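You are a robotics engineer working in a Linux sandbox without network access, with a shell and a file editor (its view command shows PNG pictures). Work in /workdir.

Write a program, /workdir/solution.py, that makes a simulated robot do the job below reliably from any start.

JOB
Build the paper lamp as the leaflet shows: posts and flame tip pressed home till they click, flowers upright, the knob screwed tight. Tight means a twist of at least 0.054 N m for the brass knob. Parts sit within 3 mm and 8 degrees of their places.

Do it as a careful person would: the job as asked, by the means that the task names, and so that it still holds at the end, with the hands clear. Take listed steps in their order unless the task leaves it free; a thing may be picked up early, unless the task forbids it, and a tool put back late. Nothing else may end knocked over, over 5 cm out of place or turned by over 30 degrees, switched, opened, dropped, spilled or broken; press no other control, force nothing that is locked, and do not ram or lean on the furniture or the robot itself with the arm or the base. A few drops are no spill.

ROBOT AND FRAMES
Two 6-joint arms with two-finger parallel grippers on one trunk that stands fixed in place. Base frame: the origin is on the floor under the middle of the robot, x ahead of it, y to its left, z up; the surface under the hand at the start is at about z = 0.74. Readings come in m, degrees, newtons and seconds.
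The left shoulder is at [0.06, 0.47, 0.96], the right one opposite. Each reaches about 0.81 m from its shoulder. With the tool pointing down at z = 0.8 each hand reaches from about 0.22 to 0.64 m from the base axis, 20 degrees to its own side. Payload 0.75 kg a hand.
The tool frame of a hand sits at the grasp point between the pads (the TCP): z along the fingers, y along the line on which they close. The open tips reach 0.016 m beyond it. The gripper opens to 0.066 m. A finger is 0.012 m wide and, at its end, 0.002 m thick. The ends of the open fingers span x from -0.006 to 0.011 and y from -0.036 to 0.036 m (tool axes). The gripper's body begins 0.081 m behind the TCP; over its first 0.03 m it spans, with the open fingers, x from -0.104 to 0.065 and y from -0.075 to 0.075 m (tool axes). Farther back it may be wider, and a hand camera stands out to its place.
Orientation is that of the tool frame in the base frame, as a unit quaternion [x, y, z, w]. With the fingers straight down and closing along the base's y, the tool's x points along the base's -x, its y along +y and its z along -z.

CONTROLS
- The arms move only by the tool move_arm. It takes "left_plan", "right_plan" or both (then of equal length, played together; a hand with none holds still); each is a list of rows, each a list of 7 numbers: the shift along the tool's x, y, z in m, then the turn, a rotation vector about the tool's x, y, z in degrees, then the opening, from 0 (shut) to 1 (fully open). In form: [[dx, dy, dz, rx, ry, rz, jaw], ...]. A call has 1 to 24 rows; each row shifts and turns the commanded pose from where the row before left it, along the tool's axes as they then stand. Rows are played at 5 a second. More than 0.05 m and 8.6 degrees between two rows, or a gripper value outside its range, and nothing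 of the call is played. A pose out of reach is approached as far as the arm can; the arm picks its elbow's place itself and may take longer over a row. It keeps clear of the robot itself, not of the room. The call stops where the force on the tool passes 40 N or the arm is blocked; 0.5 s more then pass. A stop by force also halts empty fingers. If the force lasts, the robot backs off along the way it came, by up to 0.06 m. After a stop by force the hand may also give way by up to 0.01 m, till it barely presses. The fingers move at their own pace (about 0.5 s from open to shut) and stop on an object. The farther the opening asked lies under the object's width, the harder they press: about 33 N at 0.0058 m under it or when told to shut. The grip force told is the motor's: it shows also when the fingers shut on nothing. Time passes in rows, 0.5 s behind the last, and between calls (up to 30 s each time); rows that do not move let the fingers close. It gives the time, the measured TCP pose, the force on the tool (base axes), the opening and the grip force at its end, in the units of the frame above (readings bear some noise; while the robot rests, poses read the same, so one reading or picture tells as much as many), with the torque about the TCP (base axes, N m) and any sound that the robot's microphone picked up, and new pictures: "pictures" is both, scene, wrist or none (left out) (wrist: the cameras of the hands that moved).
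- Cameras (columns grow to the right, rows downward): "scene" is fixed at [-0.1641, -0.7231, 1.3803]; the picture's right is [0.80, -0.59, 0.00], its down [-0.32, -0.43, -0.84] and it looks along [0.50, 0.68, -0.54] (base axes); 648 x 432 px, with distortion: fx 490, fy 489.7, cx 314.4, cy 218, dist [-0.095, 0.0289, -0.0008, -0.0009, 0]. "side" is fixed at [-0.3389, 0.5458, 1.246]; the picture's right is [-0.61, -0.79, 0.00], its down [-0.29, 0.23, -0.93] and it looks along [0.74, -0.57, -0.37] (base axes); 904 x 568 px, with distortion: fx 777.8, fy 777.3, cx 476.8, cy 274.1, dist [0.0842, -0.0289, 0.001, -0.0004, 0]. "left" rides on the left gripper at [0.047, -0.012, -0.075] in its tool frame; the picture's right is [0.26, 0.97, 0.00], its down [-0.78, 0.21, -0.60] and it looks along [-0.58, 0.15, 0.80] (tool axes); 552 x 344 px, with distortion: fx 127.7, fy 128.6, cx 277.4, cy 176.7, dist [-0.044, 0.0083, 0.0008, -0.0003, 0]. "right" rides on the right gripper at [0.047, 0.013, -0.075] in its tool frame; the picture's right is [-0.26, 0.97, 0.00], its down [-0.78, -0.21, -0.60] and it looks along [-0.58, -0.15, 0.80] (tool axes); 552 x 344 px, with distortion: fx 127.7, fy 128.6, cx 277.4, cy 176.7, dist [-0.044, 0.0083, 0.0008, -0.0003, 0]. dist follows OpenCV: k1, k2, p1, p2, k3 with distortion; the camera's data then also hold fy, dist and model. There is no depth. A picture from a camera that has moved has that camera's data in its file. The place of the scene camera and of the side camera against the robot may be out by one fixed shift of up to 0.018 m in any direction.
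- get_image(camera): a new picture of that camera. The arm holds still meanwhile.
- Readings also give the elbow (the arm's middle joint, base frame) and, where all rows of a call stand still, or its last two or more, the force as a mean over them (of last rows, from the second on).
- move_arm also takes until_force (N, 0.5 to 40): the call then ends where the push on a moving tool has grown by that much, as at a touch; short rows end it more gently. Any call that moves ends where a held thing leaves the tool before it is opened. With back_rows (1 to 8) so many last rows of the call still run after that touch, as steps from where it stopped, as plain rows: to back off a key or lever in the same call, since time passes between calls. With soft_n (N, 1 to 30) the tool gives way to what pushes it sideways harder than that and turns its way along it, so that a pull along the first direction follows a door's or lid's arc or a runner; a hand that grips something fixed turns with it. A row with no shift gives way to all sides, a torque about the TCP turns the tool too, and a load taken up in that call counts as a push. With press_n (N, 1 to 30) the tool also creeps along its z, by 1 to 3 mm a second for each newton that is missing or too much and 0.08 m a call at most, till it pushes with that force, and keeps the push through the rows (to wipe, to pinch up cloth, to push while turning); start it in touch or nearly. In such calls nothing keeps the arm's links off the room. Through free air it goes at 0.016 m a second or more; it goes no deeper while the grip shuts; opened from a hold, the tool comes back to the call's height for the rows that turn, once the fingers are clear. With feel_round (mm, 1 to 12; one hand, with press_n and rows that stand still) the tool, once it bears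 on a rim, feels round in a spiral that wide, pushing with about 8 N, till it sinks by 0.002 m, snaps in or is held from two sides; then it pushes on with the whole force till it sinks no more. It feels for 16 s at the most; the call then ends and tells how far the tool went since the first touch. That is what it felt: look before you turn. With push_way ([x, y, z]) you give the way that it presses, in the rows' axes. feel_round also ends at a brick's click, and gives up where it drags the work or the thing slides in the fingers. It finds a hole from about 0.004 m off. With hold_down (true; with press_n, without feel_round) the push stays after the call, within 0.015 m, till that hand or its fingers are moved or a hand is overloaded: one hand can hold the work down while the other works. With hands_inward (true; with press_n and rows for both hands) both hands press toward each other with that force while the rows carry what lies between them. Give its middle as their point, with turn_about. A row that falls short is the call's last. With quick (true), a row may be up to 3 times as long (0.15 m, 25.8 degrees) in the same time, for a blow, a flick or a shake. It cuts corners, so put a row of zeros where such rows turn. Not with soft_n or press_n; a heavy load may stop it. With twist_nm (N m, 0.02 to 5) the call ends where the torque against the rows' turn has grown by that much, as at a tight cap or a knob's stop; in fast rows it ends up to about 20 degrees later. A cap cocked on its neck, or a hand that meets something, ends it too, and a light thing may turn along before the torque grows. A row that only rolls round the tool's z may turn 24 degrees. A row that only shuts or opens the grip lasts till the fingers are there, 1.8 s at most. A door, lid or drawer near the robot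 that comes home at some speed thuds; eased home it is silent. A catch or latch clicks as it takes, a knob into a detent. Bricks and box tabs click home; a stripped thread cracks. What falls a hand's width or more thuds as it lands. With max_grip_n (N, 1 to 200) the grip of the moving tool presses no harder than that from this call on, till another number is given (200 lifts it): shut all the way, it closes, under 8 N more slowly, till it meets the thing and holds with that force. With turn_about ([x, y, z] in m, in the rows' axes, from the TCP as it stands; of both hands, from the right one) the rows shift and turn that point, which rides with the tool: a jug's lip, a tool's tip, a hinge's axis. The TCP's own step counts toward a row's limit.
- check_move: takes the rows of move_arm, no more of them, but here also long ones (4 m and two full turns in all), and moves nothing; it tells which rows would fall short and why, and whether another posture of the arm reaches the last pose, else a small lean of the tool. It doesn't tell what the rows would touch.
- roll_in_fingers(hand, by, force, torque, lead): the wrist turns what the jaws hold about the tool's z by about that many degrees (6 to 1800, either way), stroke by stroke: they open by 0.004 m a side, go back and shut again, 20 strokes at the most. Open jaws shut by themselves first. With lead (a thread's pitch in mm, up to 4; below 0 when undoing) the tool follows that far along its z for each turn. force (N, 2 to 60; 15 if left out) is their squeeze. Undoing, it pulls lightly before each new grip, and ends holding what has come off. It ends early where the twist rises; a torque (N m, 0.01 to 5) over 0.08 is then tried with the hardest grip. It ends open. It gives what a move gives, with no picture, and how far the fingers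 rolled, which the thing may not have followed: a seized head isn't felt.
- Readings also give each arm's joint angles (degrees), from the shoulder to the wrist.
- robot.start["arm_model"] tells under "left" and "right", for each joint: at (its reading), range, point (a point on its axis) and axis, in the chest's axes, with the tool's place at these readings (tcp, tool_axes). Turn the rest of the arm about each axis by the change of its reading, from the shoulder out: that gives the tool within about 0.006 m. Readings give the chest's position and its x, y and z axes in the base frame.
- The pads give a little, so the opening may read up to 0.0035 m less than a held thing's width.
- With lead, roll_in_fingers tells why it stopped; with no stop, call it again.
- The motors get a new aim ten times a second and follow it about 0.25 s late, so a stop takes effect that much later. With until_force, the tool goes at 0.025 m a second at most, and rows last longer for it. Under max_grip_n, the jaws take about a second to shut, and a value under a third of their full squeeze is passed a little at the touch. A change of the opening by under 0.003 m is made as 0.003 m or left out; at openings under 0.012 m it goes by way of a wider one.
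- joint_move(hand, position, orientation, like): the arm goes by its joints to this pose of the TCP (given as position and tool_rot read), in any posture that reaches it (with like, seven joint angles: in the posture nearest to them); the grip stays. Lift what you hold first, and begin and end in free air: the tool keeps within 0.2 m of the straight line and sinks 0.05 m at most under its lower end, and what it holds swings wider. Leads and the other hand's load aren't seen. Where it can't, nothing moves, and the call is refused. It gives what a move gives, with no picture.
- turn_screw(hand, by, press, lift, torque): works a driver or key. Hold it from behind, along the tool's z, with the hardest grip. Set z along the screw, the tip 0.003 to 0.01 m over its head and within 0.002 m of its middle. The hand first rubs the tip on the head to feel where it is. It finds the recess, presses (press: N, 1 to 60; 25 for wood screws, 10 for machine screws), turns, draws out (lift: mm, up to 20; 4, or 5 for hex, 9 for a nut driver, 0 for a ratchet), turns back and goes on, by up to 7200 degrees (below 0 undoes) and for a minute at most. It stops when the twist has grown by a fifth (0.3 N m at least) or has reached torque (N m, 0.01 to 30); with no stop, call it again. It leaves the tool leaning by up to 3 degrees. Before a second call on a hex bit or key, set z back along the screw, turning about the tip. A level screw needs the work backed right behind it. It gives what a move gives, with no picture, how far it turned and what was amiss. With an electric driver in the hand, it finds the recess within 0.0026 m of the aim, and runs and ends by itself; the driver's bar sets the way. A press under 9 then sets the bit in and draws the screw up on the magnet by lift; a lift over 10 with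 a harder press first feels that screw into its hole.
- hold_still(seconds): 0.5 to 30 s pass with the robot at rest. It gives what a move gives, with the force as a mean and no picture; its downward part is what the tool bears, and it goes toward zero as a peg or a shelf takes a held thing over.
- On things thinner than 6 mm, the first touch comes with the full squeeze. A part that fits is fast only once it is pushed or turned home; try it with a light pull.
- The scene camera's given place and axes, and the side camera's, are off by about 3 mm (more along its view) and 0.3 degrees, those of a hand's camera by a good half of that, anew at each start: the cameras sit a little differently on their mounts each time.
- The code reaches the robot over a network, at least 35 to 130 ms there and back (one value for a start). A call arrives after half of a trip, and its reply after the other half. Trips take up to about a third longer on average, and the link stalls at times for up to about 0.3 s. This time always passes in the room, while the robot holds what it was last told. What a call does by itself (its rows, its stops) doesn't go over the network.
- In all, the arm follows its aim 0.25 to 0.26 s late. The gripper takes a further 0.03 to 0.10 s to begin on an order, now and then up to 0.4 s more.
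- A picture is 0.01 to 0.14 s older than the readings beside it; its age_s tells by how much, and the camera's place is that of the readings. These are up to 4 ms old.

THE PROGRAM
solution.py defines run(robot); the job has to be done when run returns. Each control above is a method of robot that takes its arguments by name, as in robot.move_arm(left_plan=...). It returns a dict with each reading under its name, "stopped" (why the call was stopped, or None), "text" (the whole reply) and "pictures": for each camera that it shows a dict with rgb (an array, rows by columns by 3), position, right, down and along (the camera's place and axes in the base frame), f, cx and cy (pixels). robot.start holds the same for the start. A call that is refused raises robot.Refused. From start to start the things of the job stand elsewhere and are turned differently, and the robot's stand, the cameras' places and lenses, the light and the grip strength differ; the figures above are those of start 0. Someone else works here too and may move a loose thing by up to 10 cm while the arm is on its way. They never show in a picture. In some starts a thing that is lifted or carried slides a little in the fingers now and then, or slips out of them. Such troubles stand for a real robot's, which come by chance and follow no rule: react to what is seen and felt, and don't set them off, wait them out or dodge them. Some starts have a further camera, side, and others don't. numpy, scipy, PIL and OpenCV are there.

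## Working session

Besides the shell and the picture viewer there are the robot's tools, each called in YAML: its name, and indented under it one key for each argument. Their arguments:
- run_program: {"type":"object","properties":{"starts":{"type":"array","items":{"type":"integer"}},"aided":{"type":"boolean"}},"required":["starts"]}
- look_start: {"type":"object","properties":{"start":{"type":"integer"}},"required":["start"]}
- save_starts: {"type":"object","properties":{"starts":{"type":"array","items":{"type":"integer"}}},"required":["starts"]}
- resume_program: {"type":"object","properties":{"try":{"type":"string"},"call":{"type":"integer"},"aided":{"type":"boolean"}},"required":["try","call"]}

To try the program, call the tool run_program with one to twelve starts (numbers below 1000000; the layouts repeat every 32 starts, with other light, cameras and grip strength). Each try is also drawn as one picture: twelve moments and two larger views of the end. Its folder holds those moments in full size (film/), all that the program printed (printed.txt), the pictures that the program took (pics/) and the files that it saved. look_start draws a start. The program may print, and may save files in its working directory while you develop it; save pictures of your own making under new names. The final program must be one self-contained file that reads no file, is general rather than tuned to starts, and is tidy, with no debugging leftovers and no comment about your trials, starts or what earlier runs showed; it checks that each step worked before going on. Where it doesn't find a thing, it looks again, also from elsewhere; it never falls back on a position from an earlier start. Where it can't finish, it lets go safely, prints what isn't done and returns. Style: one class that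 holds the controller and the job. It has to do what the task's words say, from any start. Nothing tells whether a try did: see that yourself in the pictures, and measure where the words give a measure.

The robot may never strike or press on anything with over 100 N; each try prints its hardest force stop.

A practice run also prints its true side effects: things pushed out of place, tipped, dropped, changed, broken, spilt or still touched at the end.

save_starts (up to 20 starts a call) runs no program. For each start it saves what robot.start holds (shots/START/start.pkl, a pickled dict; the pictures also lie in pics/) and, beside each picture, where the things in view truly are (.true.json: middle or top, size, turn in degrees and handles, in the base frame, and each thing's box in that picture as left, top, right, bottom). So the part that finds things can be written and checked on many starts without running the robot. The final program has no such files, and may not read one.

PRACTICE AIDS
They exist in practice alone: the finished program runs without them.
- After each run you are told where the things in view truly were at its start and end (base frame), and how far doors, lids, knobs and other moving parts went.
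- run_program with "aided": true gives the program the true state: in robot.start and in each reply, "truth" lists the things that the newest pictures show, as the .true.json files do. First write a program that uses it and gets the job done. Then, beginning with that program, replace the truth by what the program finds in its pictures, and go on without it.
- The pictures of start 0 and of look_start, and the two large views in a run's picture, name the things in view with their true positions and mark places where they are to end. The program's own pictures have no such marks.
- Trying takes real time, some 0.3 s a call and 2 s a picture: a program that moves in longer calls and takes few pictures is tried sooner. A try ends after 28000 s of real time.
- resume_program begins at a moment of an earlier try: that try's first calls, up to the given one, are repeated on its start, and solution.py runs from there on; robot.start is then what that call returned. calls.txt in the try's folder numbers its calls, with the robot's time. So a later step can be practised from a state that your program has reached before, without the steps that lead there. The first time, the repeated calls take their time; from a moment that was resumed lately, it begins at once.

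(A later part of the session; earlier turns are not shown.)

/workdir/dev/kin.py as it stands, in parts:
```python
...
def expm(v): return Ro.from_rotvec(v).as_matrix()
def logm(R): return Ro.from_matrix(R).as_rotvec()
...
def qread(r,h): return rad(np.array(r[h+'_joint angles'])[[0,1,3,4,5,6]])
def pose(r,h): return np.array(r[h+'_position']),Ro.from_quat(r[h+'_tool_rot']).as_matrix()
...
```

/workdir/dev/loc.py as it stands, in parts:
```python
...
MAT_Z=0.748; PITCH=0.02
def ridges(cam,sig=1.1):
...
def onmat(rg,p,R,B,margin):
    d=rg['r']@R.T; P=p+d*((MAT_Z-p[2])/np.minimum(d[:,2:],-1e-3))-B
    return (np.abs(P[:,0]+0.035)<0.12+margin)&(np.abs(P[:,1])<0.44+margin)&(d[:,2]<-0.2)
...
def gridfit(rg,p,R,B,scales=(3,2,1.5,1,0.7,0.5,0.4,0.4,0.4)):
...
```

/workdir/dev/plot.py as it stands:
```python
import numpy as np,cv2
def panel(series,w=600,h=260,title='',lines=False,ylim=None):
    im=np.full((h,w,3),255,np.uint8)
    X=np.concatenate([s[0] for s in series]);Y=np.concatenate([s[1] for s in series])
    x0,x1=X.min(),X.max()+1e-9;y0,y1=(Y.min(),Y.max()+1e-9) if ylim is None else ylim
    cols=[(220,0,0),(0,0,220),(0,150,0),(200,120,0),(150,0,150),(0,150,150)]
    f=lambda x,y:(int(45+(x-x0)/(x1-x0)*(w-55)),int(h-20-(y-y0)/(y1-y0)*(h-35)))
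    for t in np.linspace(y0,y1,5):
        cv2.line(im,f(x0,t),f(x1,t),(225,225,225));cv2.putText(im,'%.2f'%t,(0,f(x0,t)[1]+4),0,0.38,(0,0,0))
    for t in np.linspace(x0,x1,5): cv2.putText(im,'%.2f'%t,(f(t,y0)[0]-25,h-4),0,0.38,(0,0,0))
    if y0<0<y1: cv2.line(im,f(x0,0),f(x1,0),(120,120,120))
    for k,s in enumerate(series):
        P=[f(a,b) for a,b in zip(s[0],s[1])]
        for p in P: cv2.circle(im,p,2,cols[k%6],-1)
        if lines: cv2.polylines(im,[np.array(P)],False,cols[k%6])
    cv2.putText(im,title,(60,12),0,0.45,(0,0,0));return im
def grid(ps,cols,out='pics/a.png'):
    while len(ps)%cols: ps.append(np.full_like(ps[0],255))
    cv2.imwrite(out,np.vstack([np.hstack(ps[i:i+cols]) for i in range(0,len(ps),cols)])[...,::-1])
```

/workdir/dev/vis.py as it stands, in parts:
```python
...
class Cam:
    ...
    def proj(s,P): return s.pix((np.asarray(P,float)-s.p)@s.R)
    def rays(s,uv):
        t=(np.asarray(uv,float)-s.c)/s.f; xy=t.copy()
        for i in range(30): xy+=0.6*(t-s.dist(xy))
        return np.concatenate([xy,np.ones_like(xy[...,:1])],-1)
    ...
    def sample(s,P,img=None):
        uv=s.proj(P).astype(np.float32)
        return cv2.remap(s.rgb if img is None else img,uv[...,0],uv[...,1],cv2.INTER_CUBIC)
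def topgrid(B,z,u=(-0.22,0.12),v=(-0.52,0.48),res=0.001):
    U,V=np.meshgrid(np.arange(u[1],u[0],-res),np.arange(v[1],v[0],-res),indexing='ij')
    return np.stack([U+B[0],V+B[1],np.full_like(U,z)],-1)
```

```bash
cd /workdir; cat >> dev/loc.py <<'E'
def search(rg,p,R,pivot,B,span=8,step=1.6,dh=0.015):
    k=onmat(rg,p,R,B,0.03); W=rg['N'][k]@R.T; d=rg['r'][k]@R.T
    fam=(np.abs(W[:,0])<np.abs(W[:,1]))*1
    ok=(np.minimum(np.abs(W[:,0]),np.abs(W[:,1]))<0.25)&(d[:,2]<-0.45)
    d,fam=d[ok],fam[ok]
    s=max(1,len(d)//1200); d,fam=d[::s],fam[::s]
    if len(d)<30: return []
    a=rad(np.arange(-span,span+0.01,step)); G=np.stack(np.meshgrid(a,a,a),-1).reshape(-1,3)
    G=G[np.linalg.norm(G,axis=1)<=rad(span)*1.15+1e-6]
    Q=Ro.from_rotvec(G).as_matrix(); P=pivot+Q@(p-pivot)
    D=np.einsum('gij,nj->gni',Q.astype(np.float32),d.astype(np.float32)); t=D[...,:2]/-D[...,2:]
    NB=2048; T=12.
    spec=[]
    for f in (0,1):
        b=np.round(t[:,fam==f,f]/T*NB).astype(int)%NB+NB*np.arange(len(G))[:,None]
        spec.append(np.conj(np.fft.rfft(np.bincount(b.ravel(),minlength=NB*len(G)).reshape(-1,NB),axis=1)))
    hs=np.arange(NB//2+1)/T*PITCH
    S=(np.abs(spec[0])+np.abs(spec[1]))*(np.abs(hs-(P[:,2:]-MAT_Z))<dh)
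    best=S.max(1); out=[]
    for g in np.argsort(-best)[:4]:
        i=S[g].argmax()
        q=np.array([B[0]-0.035,B[1]])-np.angle([spec[0][g,i],spec[1][g,i]])/2/np.pi*PITCH
        q+=np.round((P[g,:2]-q)/PITCH)*PITCH
        out.append((np.r_[q,MAT_Z+hs[i]],Q[g]@R))
    return out
E
cat > dev/t5.py <<'E'
import sys;sys.path.insert(0,'/workdir/dev')
from loc import *
import pickle,time
np.set_printoptions(precision=1,suppress=True,linewidth=200,floatmode='fixed',sign=' ')
res=[]
for run,B in [('004_start2',(0.47,0.05,0)),('005_start14',(0.42,0,0)),('005_start19',(0.42,-0.1,0))]:
  B=np.array(B)
  log=pickle.load(open(f'runs/{run}/log.pkl','rb'))
  for h,p,R,r,q in log:
    if q is None: continue
    cam=Cam(q['pictures'][h]); t=time.time()
    rg=ridges(cam); pm,Rm=pose(r,h)
    c=[gridfit(rg,a,b,B) for a,b in search(rg,cam.p,cam.R,pm,B)]
    if not c: continue
    p3,R3,inf=max(c,key=lambda x:x[2]['n'])
    dR=R3@cam.R.T; tcp=p3+dR@(pm-cam.p)
    sh=np.round((pm-tcp)/PITCH)*PITCH*[1,1,0]
    p3,R3,inf=gridfit(rg,p3+sh,R3,B);dR=R3@cam.R.T; tcp=p3+dR@(pm-cam.p)
    sd=np.sqrt(np.diag(np.linalg.inv(inf['H'])))*0.3
    if run=='005_start19' or inf['n']<0.7*inf['tot']: print(h[0],deg(qread(r,h)).round().astype(int),'n',inf['n'],inf['tot'],'rot',Rm.T@deg(logm(dR)),'tcp',Rm.T@(tcp-pm)*1000,'sd %.2f'%(sd[:3].max()*1000),'%.2f'%(time.time()-t))
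    res.append(dict(run=run,h=h,q=qread(r,h),pm=pm,Rm=Rm,cp=cam.p,cR=cam.R,p=p3,R=R3,n=inf['n'],tot=inf['tot'],cmd=(p,R),H=inf['H'],J=inf['J'],e=inf['e'],uv=rg['uv'][inf['k']],N=rg['N'][inf['k']],a=inf['a'],B=B))
pickle.dump(res,open('dev/res5.pkl','wb'))
E
python3 dev/t5.py
```

```text
l [ 37   9 101  12  57 -40] n 2065 2256 rot [-1.9  3.0  2.4] tcp [ 1.3  1.3  3.5] sd 0.27 0.17
l [46 30 62 -5 82 24] n 2327 2558 rot [-4.2 -0.6  0.8] tcp [-3.6  2.8  0.9] sd 0.28 0.19
l [ 71  28  72 -32  79  80] n 1974 2138 rot [-1.7 -3.4  1.1] tcp [-10.3  -0.6  -1.7] sd 0.22 0.17
l [ 50  10  91   2  70 -19] n 1831 2029 rot [-3.2  2.3  1.5] tcp [ 0.0  5.0  2.7] sd 0.34 0.17
l [61 28 67  3 49 -6] n 859 1059 rot [-2.6  1.5  2.8] tcp [ 1.5 -0.8  5.2] sd 0.36 0.17
l [ 50  19  72   1  89 -26] n 1714 1852 rot [-3.1  2.8  0.2] tcp [-0.0  5.6  1.7] sd 0.45 0.23
l [ 48   3 102 -33  55  64] n 522 544 rot [-3.3 -3.4  2.7] tcp [-4.0 -7.0 -1.4] sd 0.90 0.13
l [ 52   1 107  -2  45   2] n 1998 2142 rot [-2.7  0.8  3.0] tcp [-0.5  2.7  3.4] sd 0.29 0.16
l [ 51  17  77 -18  70  47] n 799 884 rot [-3.2 -2.9  1.6] tcp [-1.7  2.2 -0.5] sd 0.69 0.17
l [ 46   6  92 -14  68  36] n 1675 1861 rot [-3.9 -1.9  1.7] tcp [-4.1  1.4 -1.3] sd 0.36 0.15
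l [ 36   9  88   8  60 -36] n 974 1107 rot [-1.9  2.9  2.2] tcp [ 0.2  0.9  3.7] sd 0.68 0.16
l [51 31 66 -6 79 33] n 3138 3380 rot [-4.0 -1.0  1.0] tcp [-5.3  3.3  1.0] sd 0.20 0.21
l [ 40   5 102   6  54  -9] n 2430 2640 rot [-3.0  1.6  2.6] tcp [-0.8  2.4  3.1] sd 0.31 0.18
l [ 70  13  84 -34  72  68] n 1326 1495 rot [-2.2 -3.2  1.4] tcp [-8.5  0.5 -1.6] sd 0.36 0.22
l [ 59  -6 131 -62  41  96] n 784 876 rot [-0.4 -2.4  2.8] tcp [-12.9  -4.7   2.0] sd 0.33 0.13
l [46 22 68 -3 78 -5] n 1802 2011 rot [-3.5  1.7  1.1] tcp [-3.3  5.0  2.2] sd 0.54 0.16
l [59 27 67 -5 86 39] n 1979 2193 rot [-4.0 -1.9  0.5] tcp [-4.6  4.7  0.5] sd 0.30 0.18
l [ 58  16  86 -17  45  17] n 963 1102 rot [-2.8  0.1  3.0] tcp [-2.8 -0.2  1.8] sd 0.30 0.16
l [44 19 75 -3 90 12] n 2132 2306 rot [-4.4  0.3  0.3] tcp [-3.7  5.6 -0.2] sd 0.36 0.18
l [ 45   5 108  36  37 -64] n 973 1080 rot [ 0.4  2.9  3.2] tcp [ 0.7 -5.7  6.2] sd 0.37 0.15
l [43 18 69 -8 95 63] n 1184 1218 rot [-2.7 -3.3 -0.2] tcp [-6.1  3.4 -1.3] sd 0.69 0.18
l [ 58  17  85 -12  75  66] n 2186 2380 rot [-2.9 -3.1  1.3] tcp [-8.0  1.1 -0.4] sd 0.24 0.17
l [ 10 -19 109  -4  94   9] n 766 860 rot [-4.7  0.4 -0.1] tcp [-3.9  5.5 -4.2] sd 0.70 0.16
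r [ 38   5 111 -21  54  71] n 1936 2215 rot [-1.1 -3.6 -4.1] tcp [-5.4 -6.2 -5.0] sd 0.16 0.20
r [ 17 -15 126   0  62   0] n 1862 2036 rot [ 3.3 -2.1 -3.7] tcp [-2.7  2.2 -4.0] sd 0.27 0.16
r [ 42 -11 146 -73  37 116] n 1545 1775 rot [-3.9 -1.1 -4.4] tcp [ 0.1 -1.2 -7.6] sd 0.10 0.20
r [ 67  21  95 -36  62  98] n 2331 2538 rot [-3.2 -2.8 -3.4] tcp [-1.1 -3.4 -9.4] sd 0.11 0.18
r [  8 -19 135  38  54 -78] n 1507 1762 rot [ 2.0  2.4 -4.1] tcp [ 5.0  4.2  0.5] sd 0.20 0.16
r [ 50  21 108  33  25 -40] n 1584 1731 rot [ 1.4 -0.9 -5.2] tcp [-3.3 10.9  0.2] sd 0.10 0.20
r [ 32   4 128 -12  37  46] n 2449 2869 rot [-0.1 -3.0 -5.0] tcp [-1.9 -8.4 -4.3] sd 0.08 0.17
r [28 14 96 -2 68 33] n 2037 2323 rot [ 1.8 -3.7 -3.5] tcp [-1.2  6.2 -2.9] sd 0.18 0.18
r [  16    1  133    1   43    2] n 2367 2590 rot [ 2.5 -2.3 -4.8] tcp [-2.0  4.3 -2.8] sd 0.08 0.18
r [ 66  23 102 -36  45  92] n 3836 4091 rot [-2.8 -2.6 -4.3] tcp [  4.2  -1.6 -11.1] sd 0.06 0.17
r [ 48  13  92   0  70   2] n 1942 2396 rot [ 2.9 -2.2 -3.3] tcp [-6.2  5.1 -3.2] sd 0.28 0.19
r [48 26 77 -9 70 51] n 1836 2116 rot [ 0.1 -4.1 -3.4] tcp [ 0.4 -9.3 -5.7] sd 0.18 0.17
r [ 52   3 122 -49  40  79] n 1438 1607 rot [-2.4 -2.7 -4.3] tcp [ 0.4 -1.8 -9.1] sd 0.14 0.25
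r [ 20  -5 123 -12  44  29] n 1633 1798 rot [ 1.2 -3.5 -4.7] tcp [-1.3  9.5 -6.2] sd 0.25 0.21
r [ 46  10 100 -15  58  54] n 1864 2207 rot [-0.3 -3.9 -3.9] tcp [-0.9 -8.6 -6.2] sd 0.17 0.18
r [ 51   4 108  -3  27   0] n 985 1027 rot [ 0.5 -2.5 -4.8] tcp [-6.8 12.5 -3.8] sd 0.35 0.16
r [ 25  -4 112 -12  52  27] n 1224 1301 rot [ 1.2 -4.1 -4.3] tcp [-0.0  7.8 -7.1] sd 0.48 0.18
r [ 50  16 115 -31  23  45] n 2755 2981 rot [-1.2 -2.8 -5.1] tcp [-8.7 -8.3 -1.6] sd 0.08 0.18
r [ 32  16 105  18  40 -49] n 1788 1927 rot [ 2.6 -0.0 -4.8] tcp [-4.0  6.5 -0.8] sd 0.13 0.17
r [ 41   8 124 -12  42  75] n 1821 2022 rot [-1.7 -2.7 -4.8] tcp [-5.1 -7.4 -3.6] sd 0.09 0.17
r [ 12   5 130  27  30 -61] n 2438 3037 rot [ 2.3  0.4 -5.3] tcp [-0.4  6.2 -1.6] sd 0.09 0.18
r [ 48  15  99 -16  53  51] n 1885 2253 rot [-0.3 -3.9 -4.1] tcp [ 1.5 -7.3 -7.3] sd 0.14 0.19
r [ 16 -20 119   0  81  16] n 1282 1404 rot [ 3.1 -3.2 -2.6] tcp [-2.5  1.0 -3.1] sd 0.37 0.23
r [ 63   6 123 -46  33  78] n 2740 3123 rot [-2.5 -2.5 -4.6] tcp [-10.5  -5.6  -1.3] sd 0.09 0.18
r [ 63  24 125 -84  23 121] n 2348 2835 rot [-3.3 -0.6 -4.9] tcp [-2.7 -1.6 -1.6] sd 0.04 0.18
r [ 63  27 125 -90  23 127] n 1935 2337 rot [-3.4 -0.2 -4.9] tcp [-2.1 -1.7 -1.4] sd 0.03 0.21
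r [ 62  15 124 -60  26  94] n 2916 3378 rot [-3.0 -1.9 -5.0] tcp [-7.4 -2.8 -1.6] sd 0.05 0.21
```

```bash
cd /workdir; cat > dev/t6.py <<'E'
import sys;sys.path.insert(0,'/workdir/dev')
from loc import *
import pickle
from scipy.optimize import least_squares
np.set_printoptions(precision=2,suppress=True,linewidth=200,floatmode='fixed',sign=' ')
res=pickle.load(open('dev/res5.pkl','rb'))
def grav(h,q):
    p,R,J,e,w=fk(h,q,True); o=SH[h]
    ax=J[3:].T; pts=[o,o,e,w,w,w]
    ms=[(0.8,o*0.3+e*0.7,1),(0.75,(e+w)/2,2),(1.0,w+R[:,2]*0.085-R[:,0]*0.01,5)]
    return np.array([sum(m*np.cross(c-pts[j],[0,0,-9.81])@ax[j] for m,c,l in ms if l>=j) for j in range(6)])
def model(x,d,g):
    q=d['q']; p0,R0=fk(d['h'],q)
    p,R=fk(d['h'],q+rad(x[:6]+x[6:12]*g+x[21:27]*np.tanh(g/0.05)))
    p=p+R@x[12:15]/1000+x[18:21]/1000; R=R@expm(rad(x[15:18]))
    Q=R@R0.T; p=p+d['pm']-p0
    return p,Q
for name,free in [('off+tool',[*range(6),*range(12,18)]),('+sag',[*range(6),7,8,9,10,*range(12,18)]),('+sag+back',[*range(6),7,8,9,10,*range(12,18),24,25]),('+base',[*range(6),7,8,9,10,*range(12,21),24,25])]:
 print(name)
 for run in ['005_start14','005_start19']:
  for h in('left','right'):
    D=[d for d in res if d['run']==run and d['h']==h and d['n']>0.7*d['tot']]
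    G=[grav(h,d['q']) for d in D]
    def f(y,wp):
        x=np.zeros(27);x[free]=y;o=[]
        for d,g in zip(D,G):
            p,Q=model(x,d,g); dR=d['R']@d['cR'].T; tcp=d['p']+dR@(d['pm']-d['cp'])
            e=(tcp-p)*1000; e[:2]=(e[:2]+10)%20-10
            o.append(np.r_[e*wp,deg(logm(dR@Q.T))*5])
        return np.r_[np.ravel(o),y*0.05]
    y=np.zeros(len(free))
    best=None
    y=least_squares(f,y,args=(0.,)).x
    for tr in range(12):
        y0=y.copy(); i=free.index(12); y0[i:i+3]=np.random.default_rng(tr).normal(size=3)*8
        s=least_squares(f,y0,args=(1.,),loss='soft_l1',max_nfev=15)
        if best is None or s.cost<best.cost: best=s
        if s.cost<25: break
    E=f(best.x,1)[:len(D)*6].reshape(-1,6)
    print(run[-2:],h[0],len(D),'rms',E[:,:3].std(0),E[:,3:].std(0)/5,'x',best.x)
E
time python3 dev/t6.py
```

```text
off+tool
14 l 23 rms [ 1.25  0.82  0.97] [ 0.22  0.24  0.10] x [-0.02 -0.26  0.07 -0.19  0.01  1.04 -2.14 -0.08  0.72 -0.30  0.02 -1.04]
14 r 27 rms [ 0.74  0.45  0.69] [ 0.12  0.26  0.06] x [ 0.46 -0.04  0.30 -0.73 -1.09 -0.63 -0.82  3.26 -0.21  0.14 -0.10 -0.63]
19 l 23 rms [ 1.75  1.61  1.01] [ 0.26  0.34  0.10] x [ 1.07  0.79 -0.76 -3.93  1.25  0.38 -2.65  0.25 -0.20 -0.31 -0.09 -0.38]
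19 r 27 rms [ 1.42  1.00  0.74] [ 0.17  0.20  0.07] x [ 1.91 -0.62  0.35 -3.66 -1.88 -0.09  2.18  3.01 -0.66  0.26 -0.06 -0.09]
+sag
14 l 23 rms [ 1.21  0.82  1.00] [ 0.22  0.24  0.10] x [-0.02 -0.20 -0.79 -0.21 -0.01  1.04 -0.01  0.22  0.21  0.05 -2.52 -0.12  0.54 -0.30 -0.05 -1.04]
14 r 27 rms [ 0.73  0.46  0.63] [ 0.10  0.27  0.07] x [ 0.46 -0.18  0.49 -0.75 -1.09 -0.62  0.02 -0.05  0.16  0.02 -0.93  3.30 -0.07  0.14 -0.11 -0.63]
19 l 23 rms [ 1.71  1.62  0.92] [ 0.26  0.35  0.10] x [ 1.07  0.96 -2.04 -3.93  1.29  0.38 -0.02  0.31  0.02 -0.31 -2.72  0.25 -0.23 -0.31 -0.09 -0.38]
19 r 27 rms [ 1.44  1.01  0.57] [ 0.18  0.20  0.07] x [ 1.92 -0.86  0.40 -3.68 -1.86 -0.08  0.03 -0.01 -0.14 -0.10  2.33  3.04 -0.41  0.26 -0.00 -0.07]
+sag+back
14 l 23 rms [ 1.22  0.83  1.01] [ 0.21  0.24  0.10] x [-0.03 -0.17 -0.80 -0.19 -0.08  1.04 -0.01  0.23  0.31 -0.06 -2.64 -0.13  0.43 -0.31 -0.08 -1.03 -0.01  0.12]
14 r 27 rms [ 0.73  0.46  0.63] [ 0.10  0.27  0.07] x [ 0.47 -0.17  0.50 -0.75 -1.10 -0.63  0.01 -0.05 -0.05 -0.00 -1.01  3.28 -0.12  0.14 -0.12 -0.63  0.06  0.01]
19 l 23 rms [ 1.71  1.61  0.93] [ 0.26  0.35  0.10] x [ 1.08  0.95 -2.03 -3.94  1.30  0.38 -0.02  0.31 -0.01 -0.26 -2.68  0.26 -0.21 -0.30 -0.07 -0.38  0.00 -0.04]
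19 r 27 rms [ 1.44  0.95  0.56] [ 0.18  0.19  0.08] x [ 1.89 -0.87  0.36 -3.64 -1.89 -0.09  0.03 -0.00  0.25 -0.44  2.37  3.13 -0.44  0.25 -0.01 -0.09 -0.12  0.13]
+base
14 l 23 rms [ 1.14  0.83  1.02] [ 0.21  0.23  0.10] x [ 0.15  0.04 -0.84 -0.16 -0.08  1.11 -0.02  0.20  0.28 -0.01 -2.87 -0.72  0.69 -0.39 -0.09 -1.11  0.85  2.16  0.51 -0.01  0.11]
14 r 27 rms [ 0.84  0.53  0.52] [ 0.10  0.23  0.07] x [ 0.10  0.42  0.03 -0.75 -1.16 -0.79 -0.02  0.01  0.20  0.26 -0.74  2.85  1.20  0.00 -0.24 -0.79 -3.46  1.26  3.01  0.05 -0.04]
19 l 23 rms [ 1.54  1.40  0.96] [ 0.27  0.34  0.10] x [ 1.10 -0.09 -1.21 -3.99  1.22  0.42  0.02  0.35  0.27 -0.32 -2.19  0.80 -0.23 -0.26 -0.18 -0.41  2.74 -3.94 -0.40  0.00 -0.05]
19 r 27 rms [ 0.83  0.47  0.43] [ 0.19  0.20  0.08] x [ 1.27 -0.22 -0.14 -3.69 -1.99 -0.36  0.00  0.04  0.51 -0.10  0.36  1.82 -2.19 -0.01 -0.14 -0.36 -5.47  3.21 -0.79 -0.08  0.08]
real	1m56.821s
user	1m56.888s
sys	0m0.072s
```

```bash
cd /workdir; cat > dev/t7.py <<'E'
import sys;sys.path.insert(0,'/workdir/dev')
from loc import *
import pickle
np.set_printoptions(precision=3,suppress=True,linewidth=200,floatmode='fixed',sign=' ')
res=pickle.load(open('dev/res5.pkl','rb'))
for run in ['004_start2','005_start14','005_start19']:
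  st=pickle.load(open(f"shots/{run.split('start')[1]}/start.pkl",'rb'))
  for h in('left','right'):
    cam=Cam(st['pictures'][h]); H=np.zeros((5,5));g=np.zeros(5)
    for d in res:
        if d['run']!=run or d['h']!=h: continue
        uv=d['uv']; r0=cam.rays(uv); r0/=np.linalg.norm(r0,axis=1)[:,None]
        A=[]
        for k,eps in enumerate([0.1,0.1,0.1,1e-4,1e-4]):
            c=Cam(st['pictures'][h])
            if k<2: c.c=c.c+eps*np.eye(2)[k]
            elif k==2: c.f=c.f+eps
            else: c.d=c.d+eps*np.eye(5)[k-3]
            r=c.rays(uv); r/=np.linalg.norm(r,axis=1)[:,None]
            w=np.cross(r0,r)@d['R'].T
            A.append((d['J'][:,3:]*w).sum(1)/eps)
        A=np.array(A).T; J=d['J']
        P=lambda M:M-J@np.linalg.lstsq(J,M,rcond=None)[0]
        A=P(A); H+=A.T@A; g+=A.T@P(d['e'])
    print(run,h,cam.f,cam.c,cam.d[:2],'delta',-np.linalg.solve(H,g),'sd',0.3*np.sqrt(np.diag(np.linalg.inv(H))))
out=[]
for s in range(20):
    st=pickle.load(open(f"shots/{s}/start.pkl",'rb'))
    for h in ('left','right'):
        cam=Cam(st['pictures'][h]); p,R=pose(st,h)
        if s<6: print(s,h,R.T@(cam.p-p)*1000,R.T@cam.R[:,2],R.T@cam.R[:,0],cam.f,cam.c,cam.d[:2])
        if h=='right' and s<12:
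            im=cv2.resize(cam.rgb[125:205,200:370],None,fx=3,fy=3,interpolation=cv2.INTER_CUBIC)
            im=np.clip(255*(im/255.)**0.6,0,255).astype(np.uint8)
            for P in [(x,y,0.016) for x in(-0.006,0.006) for y in (-0.033,0.033)]:
                u=(cam.proj(p+R@np.array(P))-[200,125]+0.5)*3-0.5; cv2.circle(im,tuple(np.round(u).astype(int)),2,(255,0,0),-1)
            out.append(im)
from plot import grid
grid(out,3)
E
python3 dev/t7.py
```

```text
004_start2 left [ 127.700  128.600] [ 277.400  176.700] [-0.044  0.008] delta [ 0.143  4.281  5.842 -0.003  0.001] sd [ 0.041  0.220  0.276  0.000  0.000]
004_start2 right [ 127.700  128.600] [ 277.400  176.700] [-0.044  0.008] delta [-0.124  1.323  1.808 -0.001  0.000] sd [ 0.016  0.066  0.074  0.000  0.000]
005_start14 left [ 127.700  128.600] [ 277.400  176.700] [-0.044  0.008] delta [-0.401  0.873  0.905 -0.000  0.000] sd [ 0.018  0.075  0.059  0.000  0.000]
005_start14 right [ 127.700  128.600] [ 277.400  176.700] [-0.044  0.008] delta [-0.116  0.400  0.529 -0.000  0.000] sd [ 0.013  0.055  0.034  0.000  0.000]
005_start19 left [ 127.700  128.600] [ 277.400  176.700] [-0.044  0.008] delta [-0.326  0.726  0.954 -0.001  0.000] sd [ 0.021  0.082  0.064  0.000  0.000]
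005_start19 right [ 127.700  128.600] [ 277.400  176.700] [-0.044  0.008] delta [-0.158  0.227  0.428 -0.000  0.000] sd [ 0.013  0.055  0.032  0.000  0.000]
0 left [ 48.004 -12.037 -75.147] [-0.575  0.153  0.804] [ 0.258  0.966 -0.000] [ 127.700  128.600] [ 277.400  176.700] [-0.044  0.008]
0 right [ 46.387   9.877 -74.805] [-0.576 -0.153  0.803] [-0.256  0.967  0.000] [ 127.700  128.600] [ 277.400  176.700] [-0.044  0.008]
1 left [ 47.897 -12.123 -75.480] [-0.577  0.152  0.803] [ 0.255  0.967  0.001] [ 127.700  128.600] [ 277.400  176.700] [-0.044  0.008]
1 right [ 46.708  10.335 -74.759] [-0.577 -0.155  0.802] [-0.258  0.966  0.001] [ 127.700  128.600] [ 277.400  176.700] [-0.044  0.008]
2 left [ 47.807 -11.931 -75.499] [-0.576  0.152  0.803] [ 0.257  0.966  0.001] [ 127.700  128.600] [ 277.400  176.700] [-0.044  0.008]
2 right [ 46.207  10.134 -74.789] [-0.576 -0.154  0.803] [-0.256  0.967  0.001] [ 127.700  128.600] [ 277.400  176.700] [-0.044  0.008]
3 left [ 47.956 -12.083 -75.568] [-0.576  0.154  0.803] [ 0.256  0.967 -0.001] [ 127.700  128.600] [ 277.400  176.700] [-0.044  0.008]
3 right [ 46.441  10.073 -75.072] [-0.577 -0.154  0.802] [-0.258  0.966  0.000] [ 127.700  128.600] [ 277.400  176.700] [-0.044  0.008]
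4 left [ 47.980 -12.228 -75.400] [-0.577  0.153  0.802] [ 0.257  0.967  0.000] [ 127.700  128.600] [ 277.400  176.700] [-0.044  0.008]
4 right [ 46.708  10.036 -74.656] [-0.577 -0.153  0.802] [-0.256  0.967  0.001] [ 127.700  128.600] [ 277.400  176.700] [-0.044  0.008]
5 left [ 47.908 -12.030 -75.599] [-0.576  0.152  0.803] [ 0.257  0.966  0.001] [ 127.700  128.600] [ 277.400  176.700] [-0.044  0.008]
5 right [ 46.559  10.134 -74.934] [-0.576 -0.155  0.803] [-0.257  0.966  0.002] [ 127.700  128.600] [ 277.400  176.700] [-0.044  0.008]
```

View /workdir/pics/a.png

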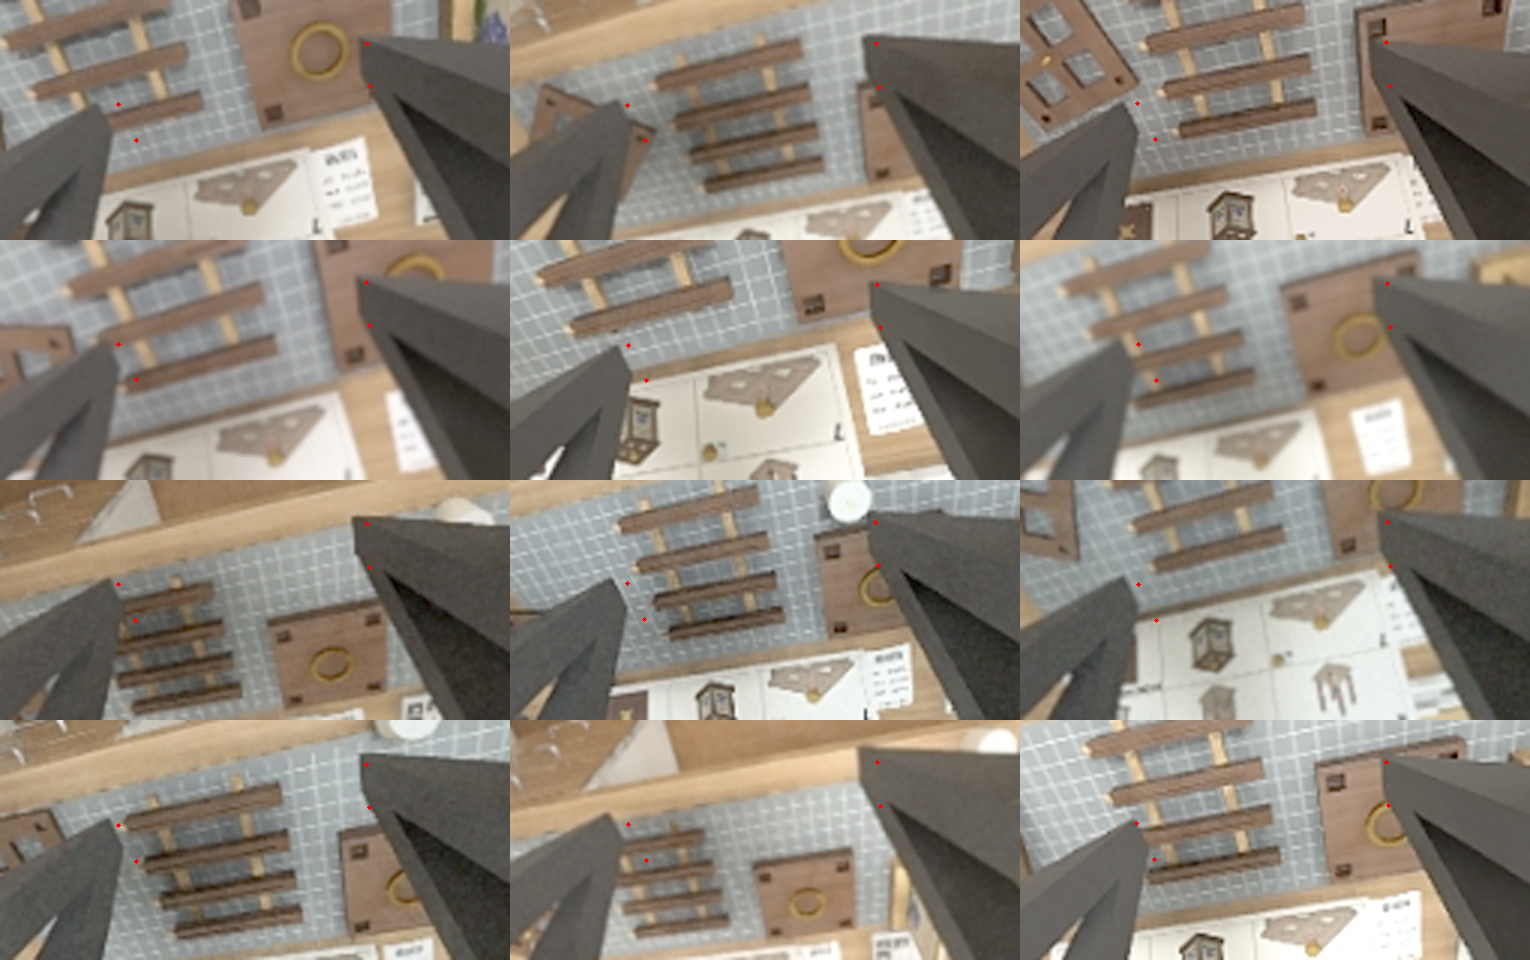

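```bash
cd /workdir; cat > dev/t8.py <<'E'
import sys;sys.path.insert(0,'/workdir/dev')
from loc import *
import pickle
from plot import *
np.set_printoptions(precision=3,suppress=True,linewidth=200,floatmode='fixed',sign=' ')
res=pickle.load(open('dev/res5.pkl','rb'))
st=pickle.load(open(f"shots/2/start.pkl",'rb'));cam=Cam(st['pictures']['left'])
NP=5+11+43
H=np.zeros((NP,NP));g=np.zeros(NP);cnt=np.zeros(NP)
H2=np.zeros((6,6));g2=np.zeros(6)
for d in res:
    uv=d['uv']; r0=cam.rays(uv); r0/=np.linalg.norm(r0,axis=1)[:,None]
    A=np.zeros((len(uv),NP))
    for k,eps in enumerate([0.1,0.1,0.1,1e-4,1e-4]):
        c=Cam(st['pictures']['left'])
        if k<2: c.c=c.c+eps*np.eye(2)[k]
        elif k==2: c.f=c.f+eps
        else: c.d=c.d+eps*np.eye(5)[k-3]
        r=c.rays(uv); r/=np.linalg.norm(r,axis=1)[:,None]
        A[:,k]=(d['J'][:,3:]*(np.cross(r0,r)@d['R'].T)).sum(1)/eps
    D=r0@d['R'].T; P=d['p']+D*((MAT_Z-d['p'][2])/D[:,2:])-d['B']; i=np.arange(len(uv)); a=d['a']
    idx=np.where(a==0,np.round((P[:,0]+0.035)/0.02)+5,np.round(P[:,1]/0.02)+21+11).astype(int)
    ok=np.where(a==0,(idx>=0)&(idx<11),(idx>=11)&(idx<54))
    A[i[ok],5+idx[ok]]=-d['J'][i,a][ok]/1000; np.add.at(cnt,5+idx[ok],1)
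    J=d['J']; Pj=lambda M:M-J@np.linalg.lstsq(J,M,rcond=None)[0]
    A2=Pj(np.c_[A[:,:5],-J[i,a]*(a==0)*(P[:,0]+0.035)]); H2+=A2.T@A2; g2+=A2.T@Pj(d['e'])
    A=Pj(A); H+=A.T@A; g+=A.T@Pj(d['e'])
x=-np.linalg.solve(H+np.diag([0]*5+[3]*54),g)
print(x[:5]);print(x[5:16]);print(x[16:]);print(cnt[5:].astype(int))
print(-np.linalg.solve(H2,g2))
E
python3 dev/t8.py
```

```text
[-0.213  0.227  0.382 -0.000  0.000]
[ 0.171 -0.005 -0.225  0.227  0.133 -0.212 -0.297  0.211  0.119  0.080 -0.201]
[ 0.045  0.078  0.464  0.374 -0.005 -0.257 -0.296  0.109 -0.165 -0.407  0.292 -0.001 -0.227  0.084  0.232 -0.044 -0.161  0.162 -0.010 -0.158 -0.433 -0.384 -0.027 -0.056  0.384  0.306 -0.035 -0.252
  0.222  0.107  0.032 -0.365  0.205 -0.066 -0.154  0.459 -0.560  0.093 -0.320  0.190  0.253  0.395 -0.102]
[ 14904  13828  19094  16088  12950   7412   5266   8811   4811   6428   8867    965    986   1040   2100   3226   3464   3730   3550   1604    502    872   2044   1703   1167   1612   3461   7285
   5778   2831   2704   2329   1911   2309   2557   2048   3718   4409   2905   3095   2836   2512   1878   1764   1582   1660   1807   1609   2485   2337   2208   2280   2073   1497]
[-0.181  0.416  0.572 -0.000  0.000 -0.000]
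```

```bash
cd /workdir; cat > dev/t9.py <<'E'
import sys;sys.path.insert(0,'/workdir/dev')
from loc import *
import pickle
from plot import *
res=[d for d in pickle.load(open('dev/res5.pkl','rb')) if d['run']=='004_start2']
log=[l for l in pickle.load(open(f'runs/004_start2/log.pkl','rb'))]
out=[]
for i,v in [(4,(-0.2,0.1)),(12,(-0.15,0.15)),(17,(-0.1,0.2)),(20,(0.14,0.44))]:
    h=log[i][0]; cam=Cam(log[i][4]['pictures'][h]); d=[d for d in res if np.allclose(d['cp'],cam.p)][0]
    cam.p,cam.R=d['p'],d['R']
    out.append(cam.sample(topgrid(d['B'],0.748,u=(-0.17,0.0),v=v,res=0.0004))[:425,:750])
grid(out,2)
E
python3 dev/t9.py
```

```text
(no output)
```

View /workdir/pics/a.png

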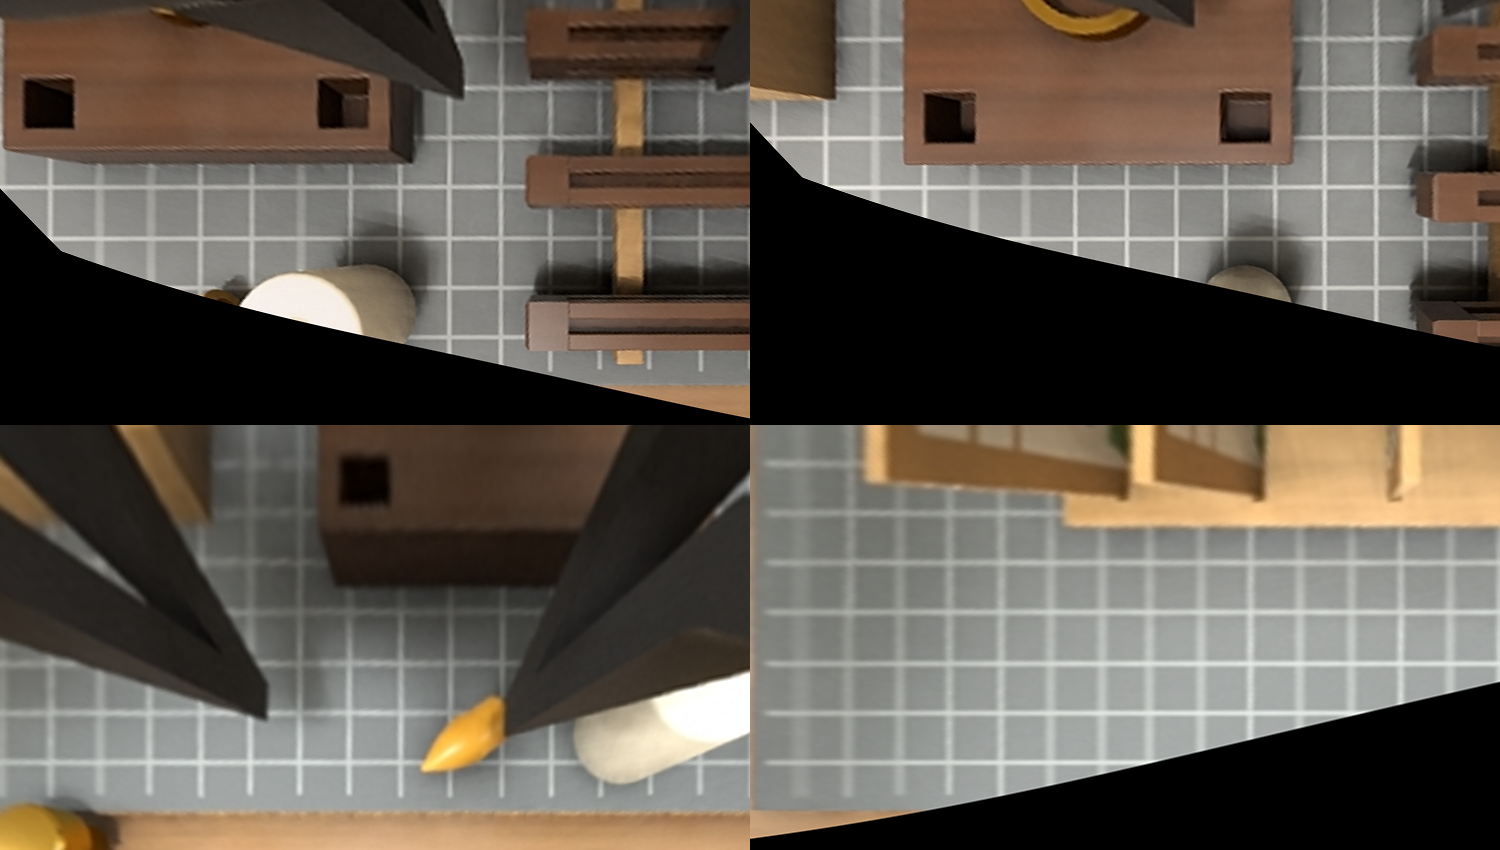

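```bash
cd /workdir; cat > dev/t10.py <<'E'
import sys;sys.path.insert(0,'/workdir/dev')
from loc import *
import pickle
from plot import *
res=[d for d in pickle.load(open('dev/res5.pkl','rb')) if d['run']=='004_start2']
log=[l for l in pickle.load(open(f'runs/004_start2/log.pkl','rb'))]
def getcam(i):
    h=log[i][0]; cam=Cam(log[i][4]['pictures'][h]); d=[d for d in res if np.allclose(d['cp'],cam.p)][0]
    cam.p,cam.R=d['p'],d['R']; return cam
def show(cam,c,z,yaw,hw,hh,res):
    a=np.arange(-hw,hw,res);b=np.arange(-hh,hh,res)
    A,Bb=np.meshgrid(a,b); P=np.stack([-Bb,-A,0*A],-1)@Rz(rad(yaw)).T+[c[0],c[1],z]
    im=cam.sample(P); im=np.clip(255*(im/255.)**0.7,0,255).astype(np.uint8)
    for t in np.arange(-0.1,0.1,0.01):
        for s in np.arange(-0.1,0.1,0.01): cv2.circle(im,(int(round((t+hw)/res)),int(round((s+hh)/res))),1 if abs(t)+abs(s)>1e-6 else 3,(0,255,255),-1)
    return im
if __name__=='__main__':
  out=[show(getcam(12),(0.47-0.035,0.05),0.772,0,0.075,0.045,0.0002),show(getcam(4),(0.47-0.035,0.05),0.772,0,0.075,0.045,0.0002),
  show(getcam(8),(0.387,-0.313),0.758,14,0.075,0.07,0.0002),show(getcam(9),(0.387,-0.313),0.758,14,0.075,0.07,0.0002)]
  cv2.imwrite('pics/a.png',np.vstack([np.hstack(out[:2]),np.hstack(out[2:])])[...,::-1])
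E
python3 dev/t10.py
```

```text
(no output)
```

View /workdir/pics/a.png

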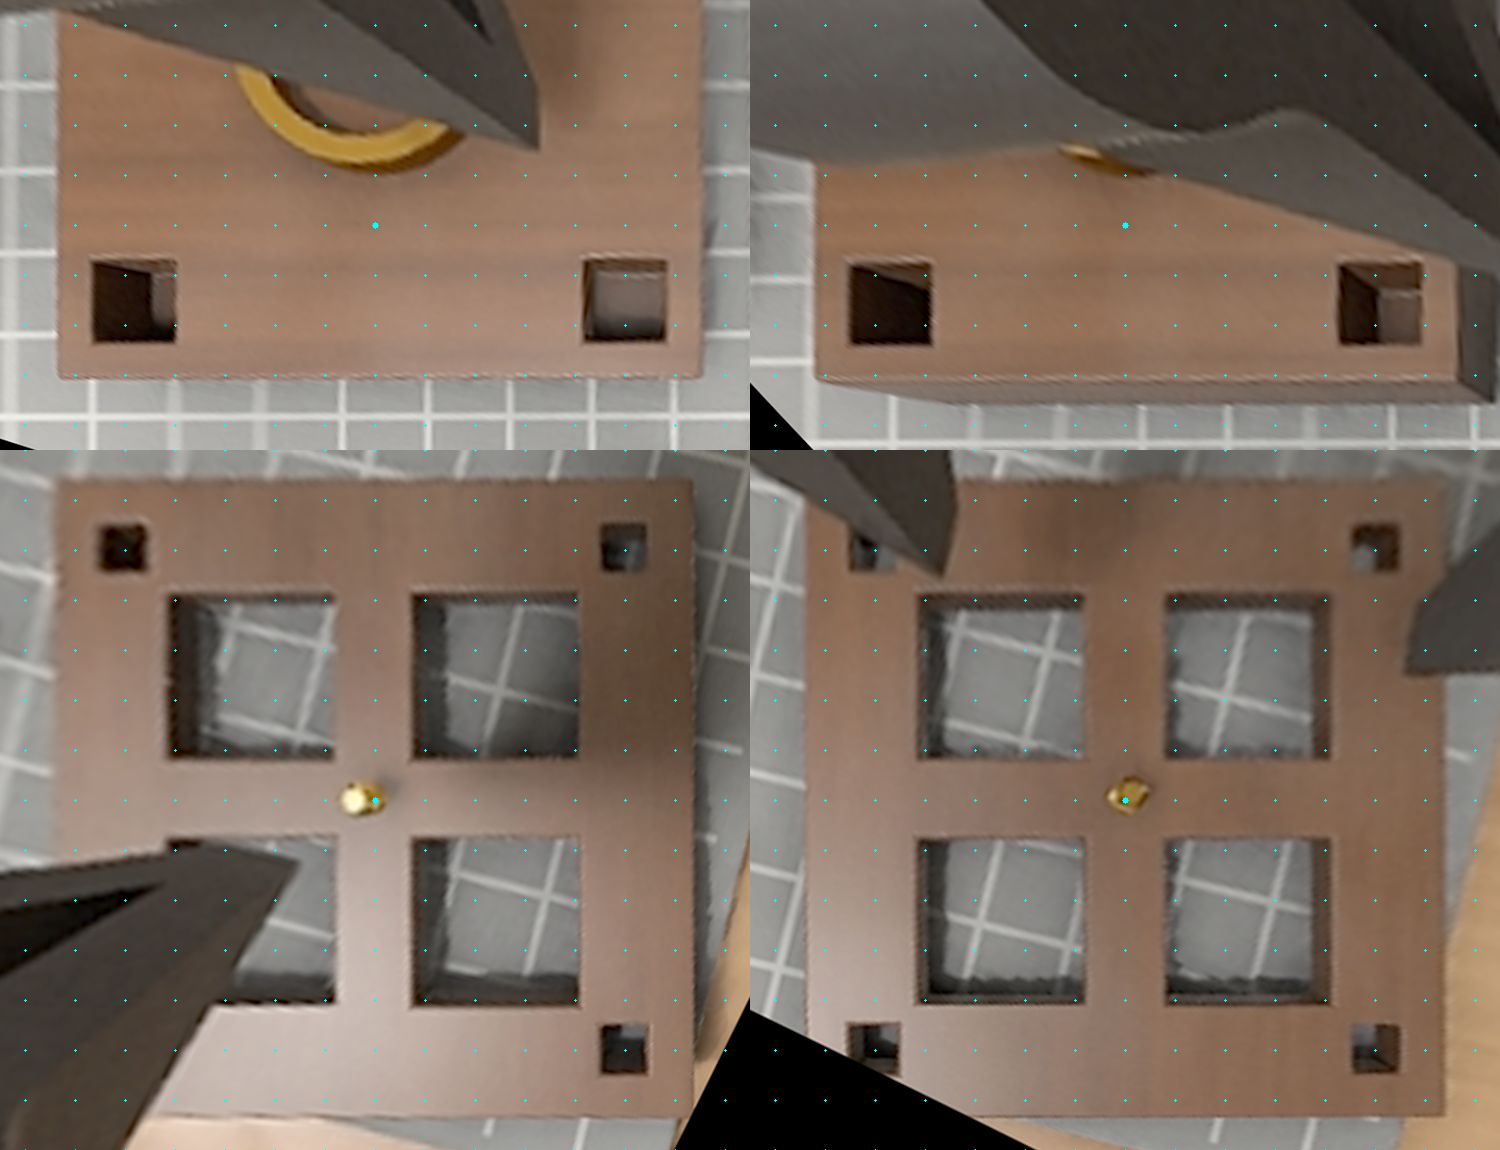

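```bash
cd /workdir
cat > dev/t11.py <<'E'
import sys;sys.path.insert(0,'/workdir/dev')
from loc import *
import pickle
from plot import *
out=[]
cands=[]
for s in range(20):
    st=pickle.load(open(f"shots/{s}/start.pkl",'rb'))
    for c in('side','scene'):
        cam=Cam(st['pictures'][c])
        for h in('left','right'):
            p,R=pose(st,h); m=p-R[:,2]*0.1; d=m-cam.p; n=np.linalg.norm(d); uv=cam.proj(m)
            if 80<uv[0]<cam.w-80 and 80<uv[1]<cam.h-60: cands.append((s,c,h,cam.f[0]/n,R.T@d/n,cam,p,R))
for ax in (0,1):
    for s,c,h,sc,d,cam,p,R in sorted(cands,key=lambda c:-abs(c[4][ax])**6*c[3])[:3]:
        print(s,c,h,sc,d)
        a=np.arange(-0.125,0.125,0.0005);b=np.arange(-0.26,0.03,0.0005);A,Bb=np.meshgrid(a,b)
        P=np.zeros(A.shape+(3,));P[...,1-ax]=A;P[...,2]=Bb
        im=cam.sample(p+P@R.T); im=np.clip(255*(im/255.)**0.5,0,255).astype(np.uint8)
        for t in np.arange(-0.12,0.121,0.02):
            for z in np.arange(-0.26,0.03,0.02): cv2.circle(im,(int(round((t+0.125)/0.0005)),int(round((z+0.26)/0.0005))),2 if abs(t)+abs(z)>1e-6 else 4,(255,0,0),-1)
        out.append(im)
grid(out,3)
E
python3 dev/t11.py
```

```text
0 side left 1003.0380955754861 [-0.89644471 -0.41509211  0.15519478]
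6 side left 1395.086731273581 [-0.82598469 -0.545474    0.14215277]
16 scene left 740.3626709193298 [-0.89711335 -0.28681492  0.33604292]
15 side left 1253.7781561969525 [ 0.28195794 -0.89309615  0.350541  ]
1 side right 599.1831454157589 [-0.21461957 -0.9716286   0.09937957]
2 side left 801.6466179417711 [ 0.27091101 -0.92024535  0.28241054]
```

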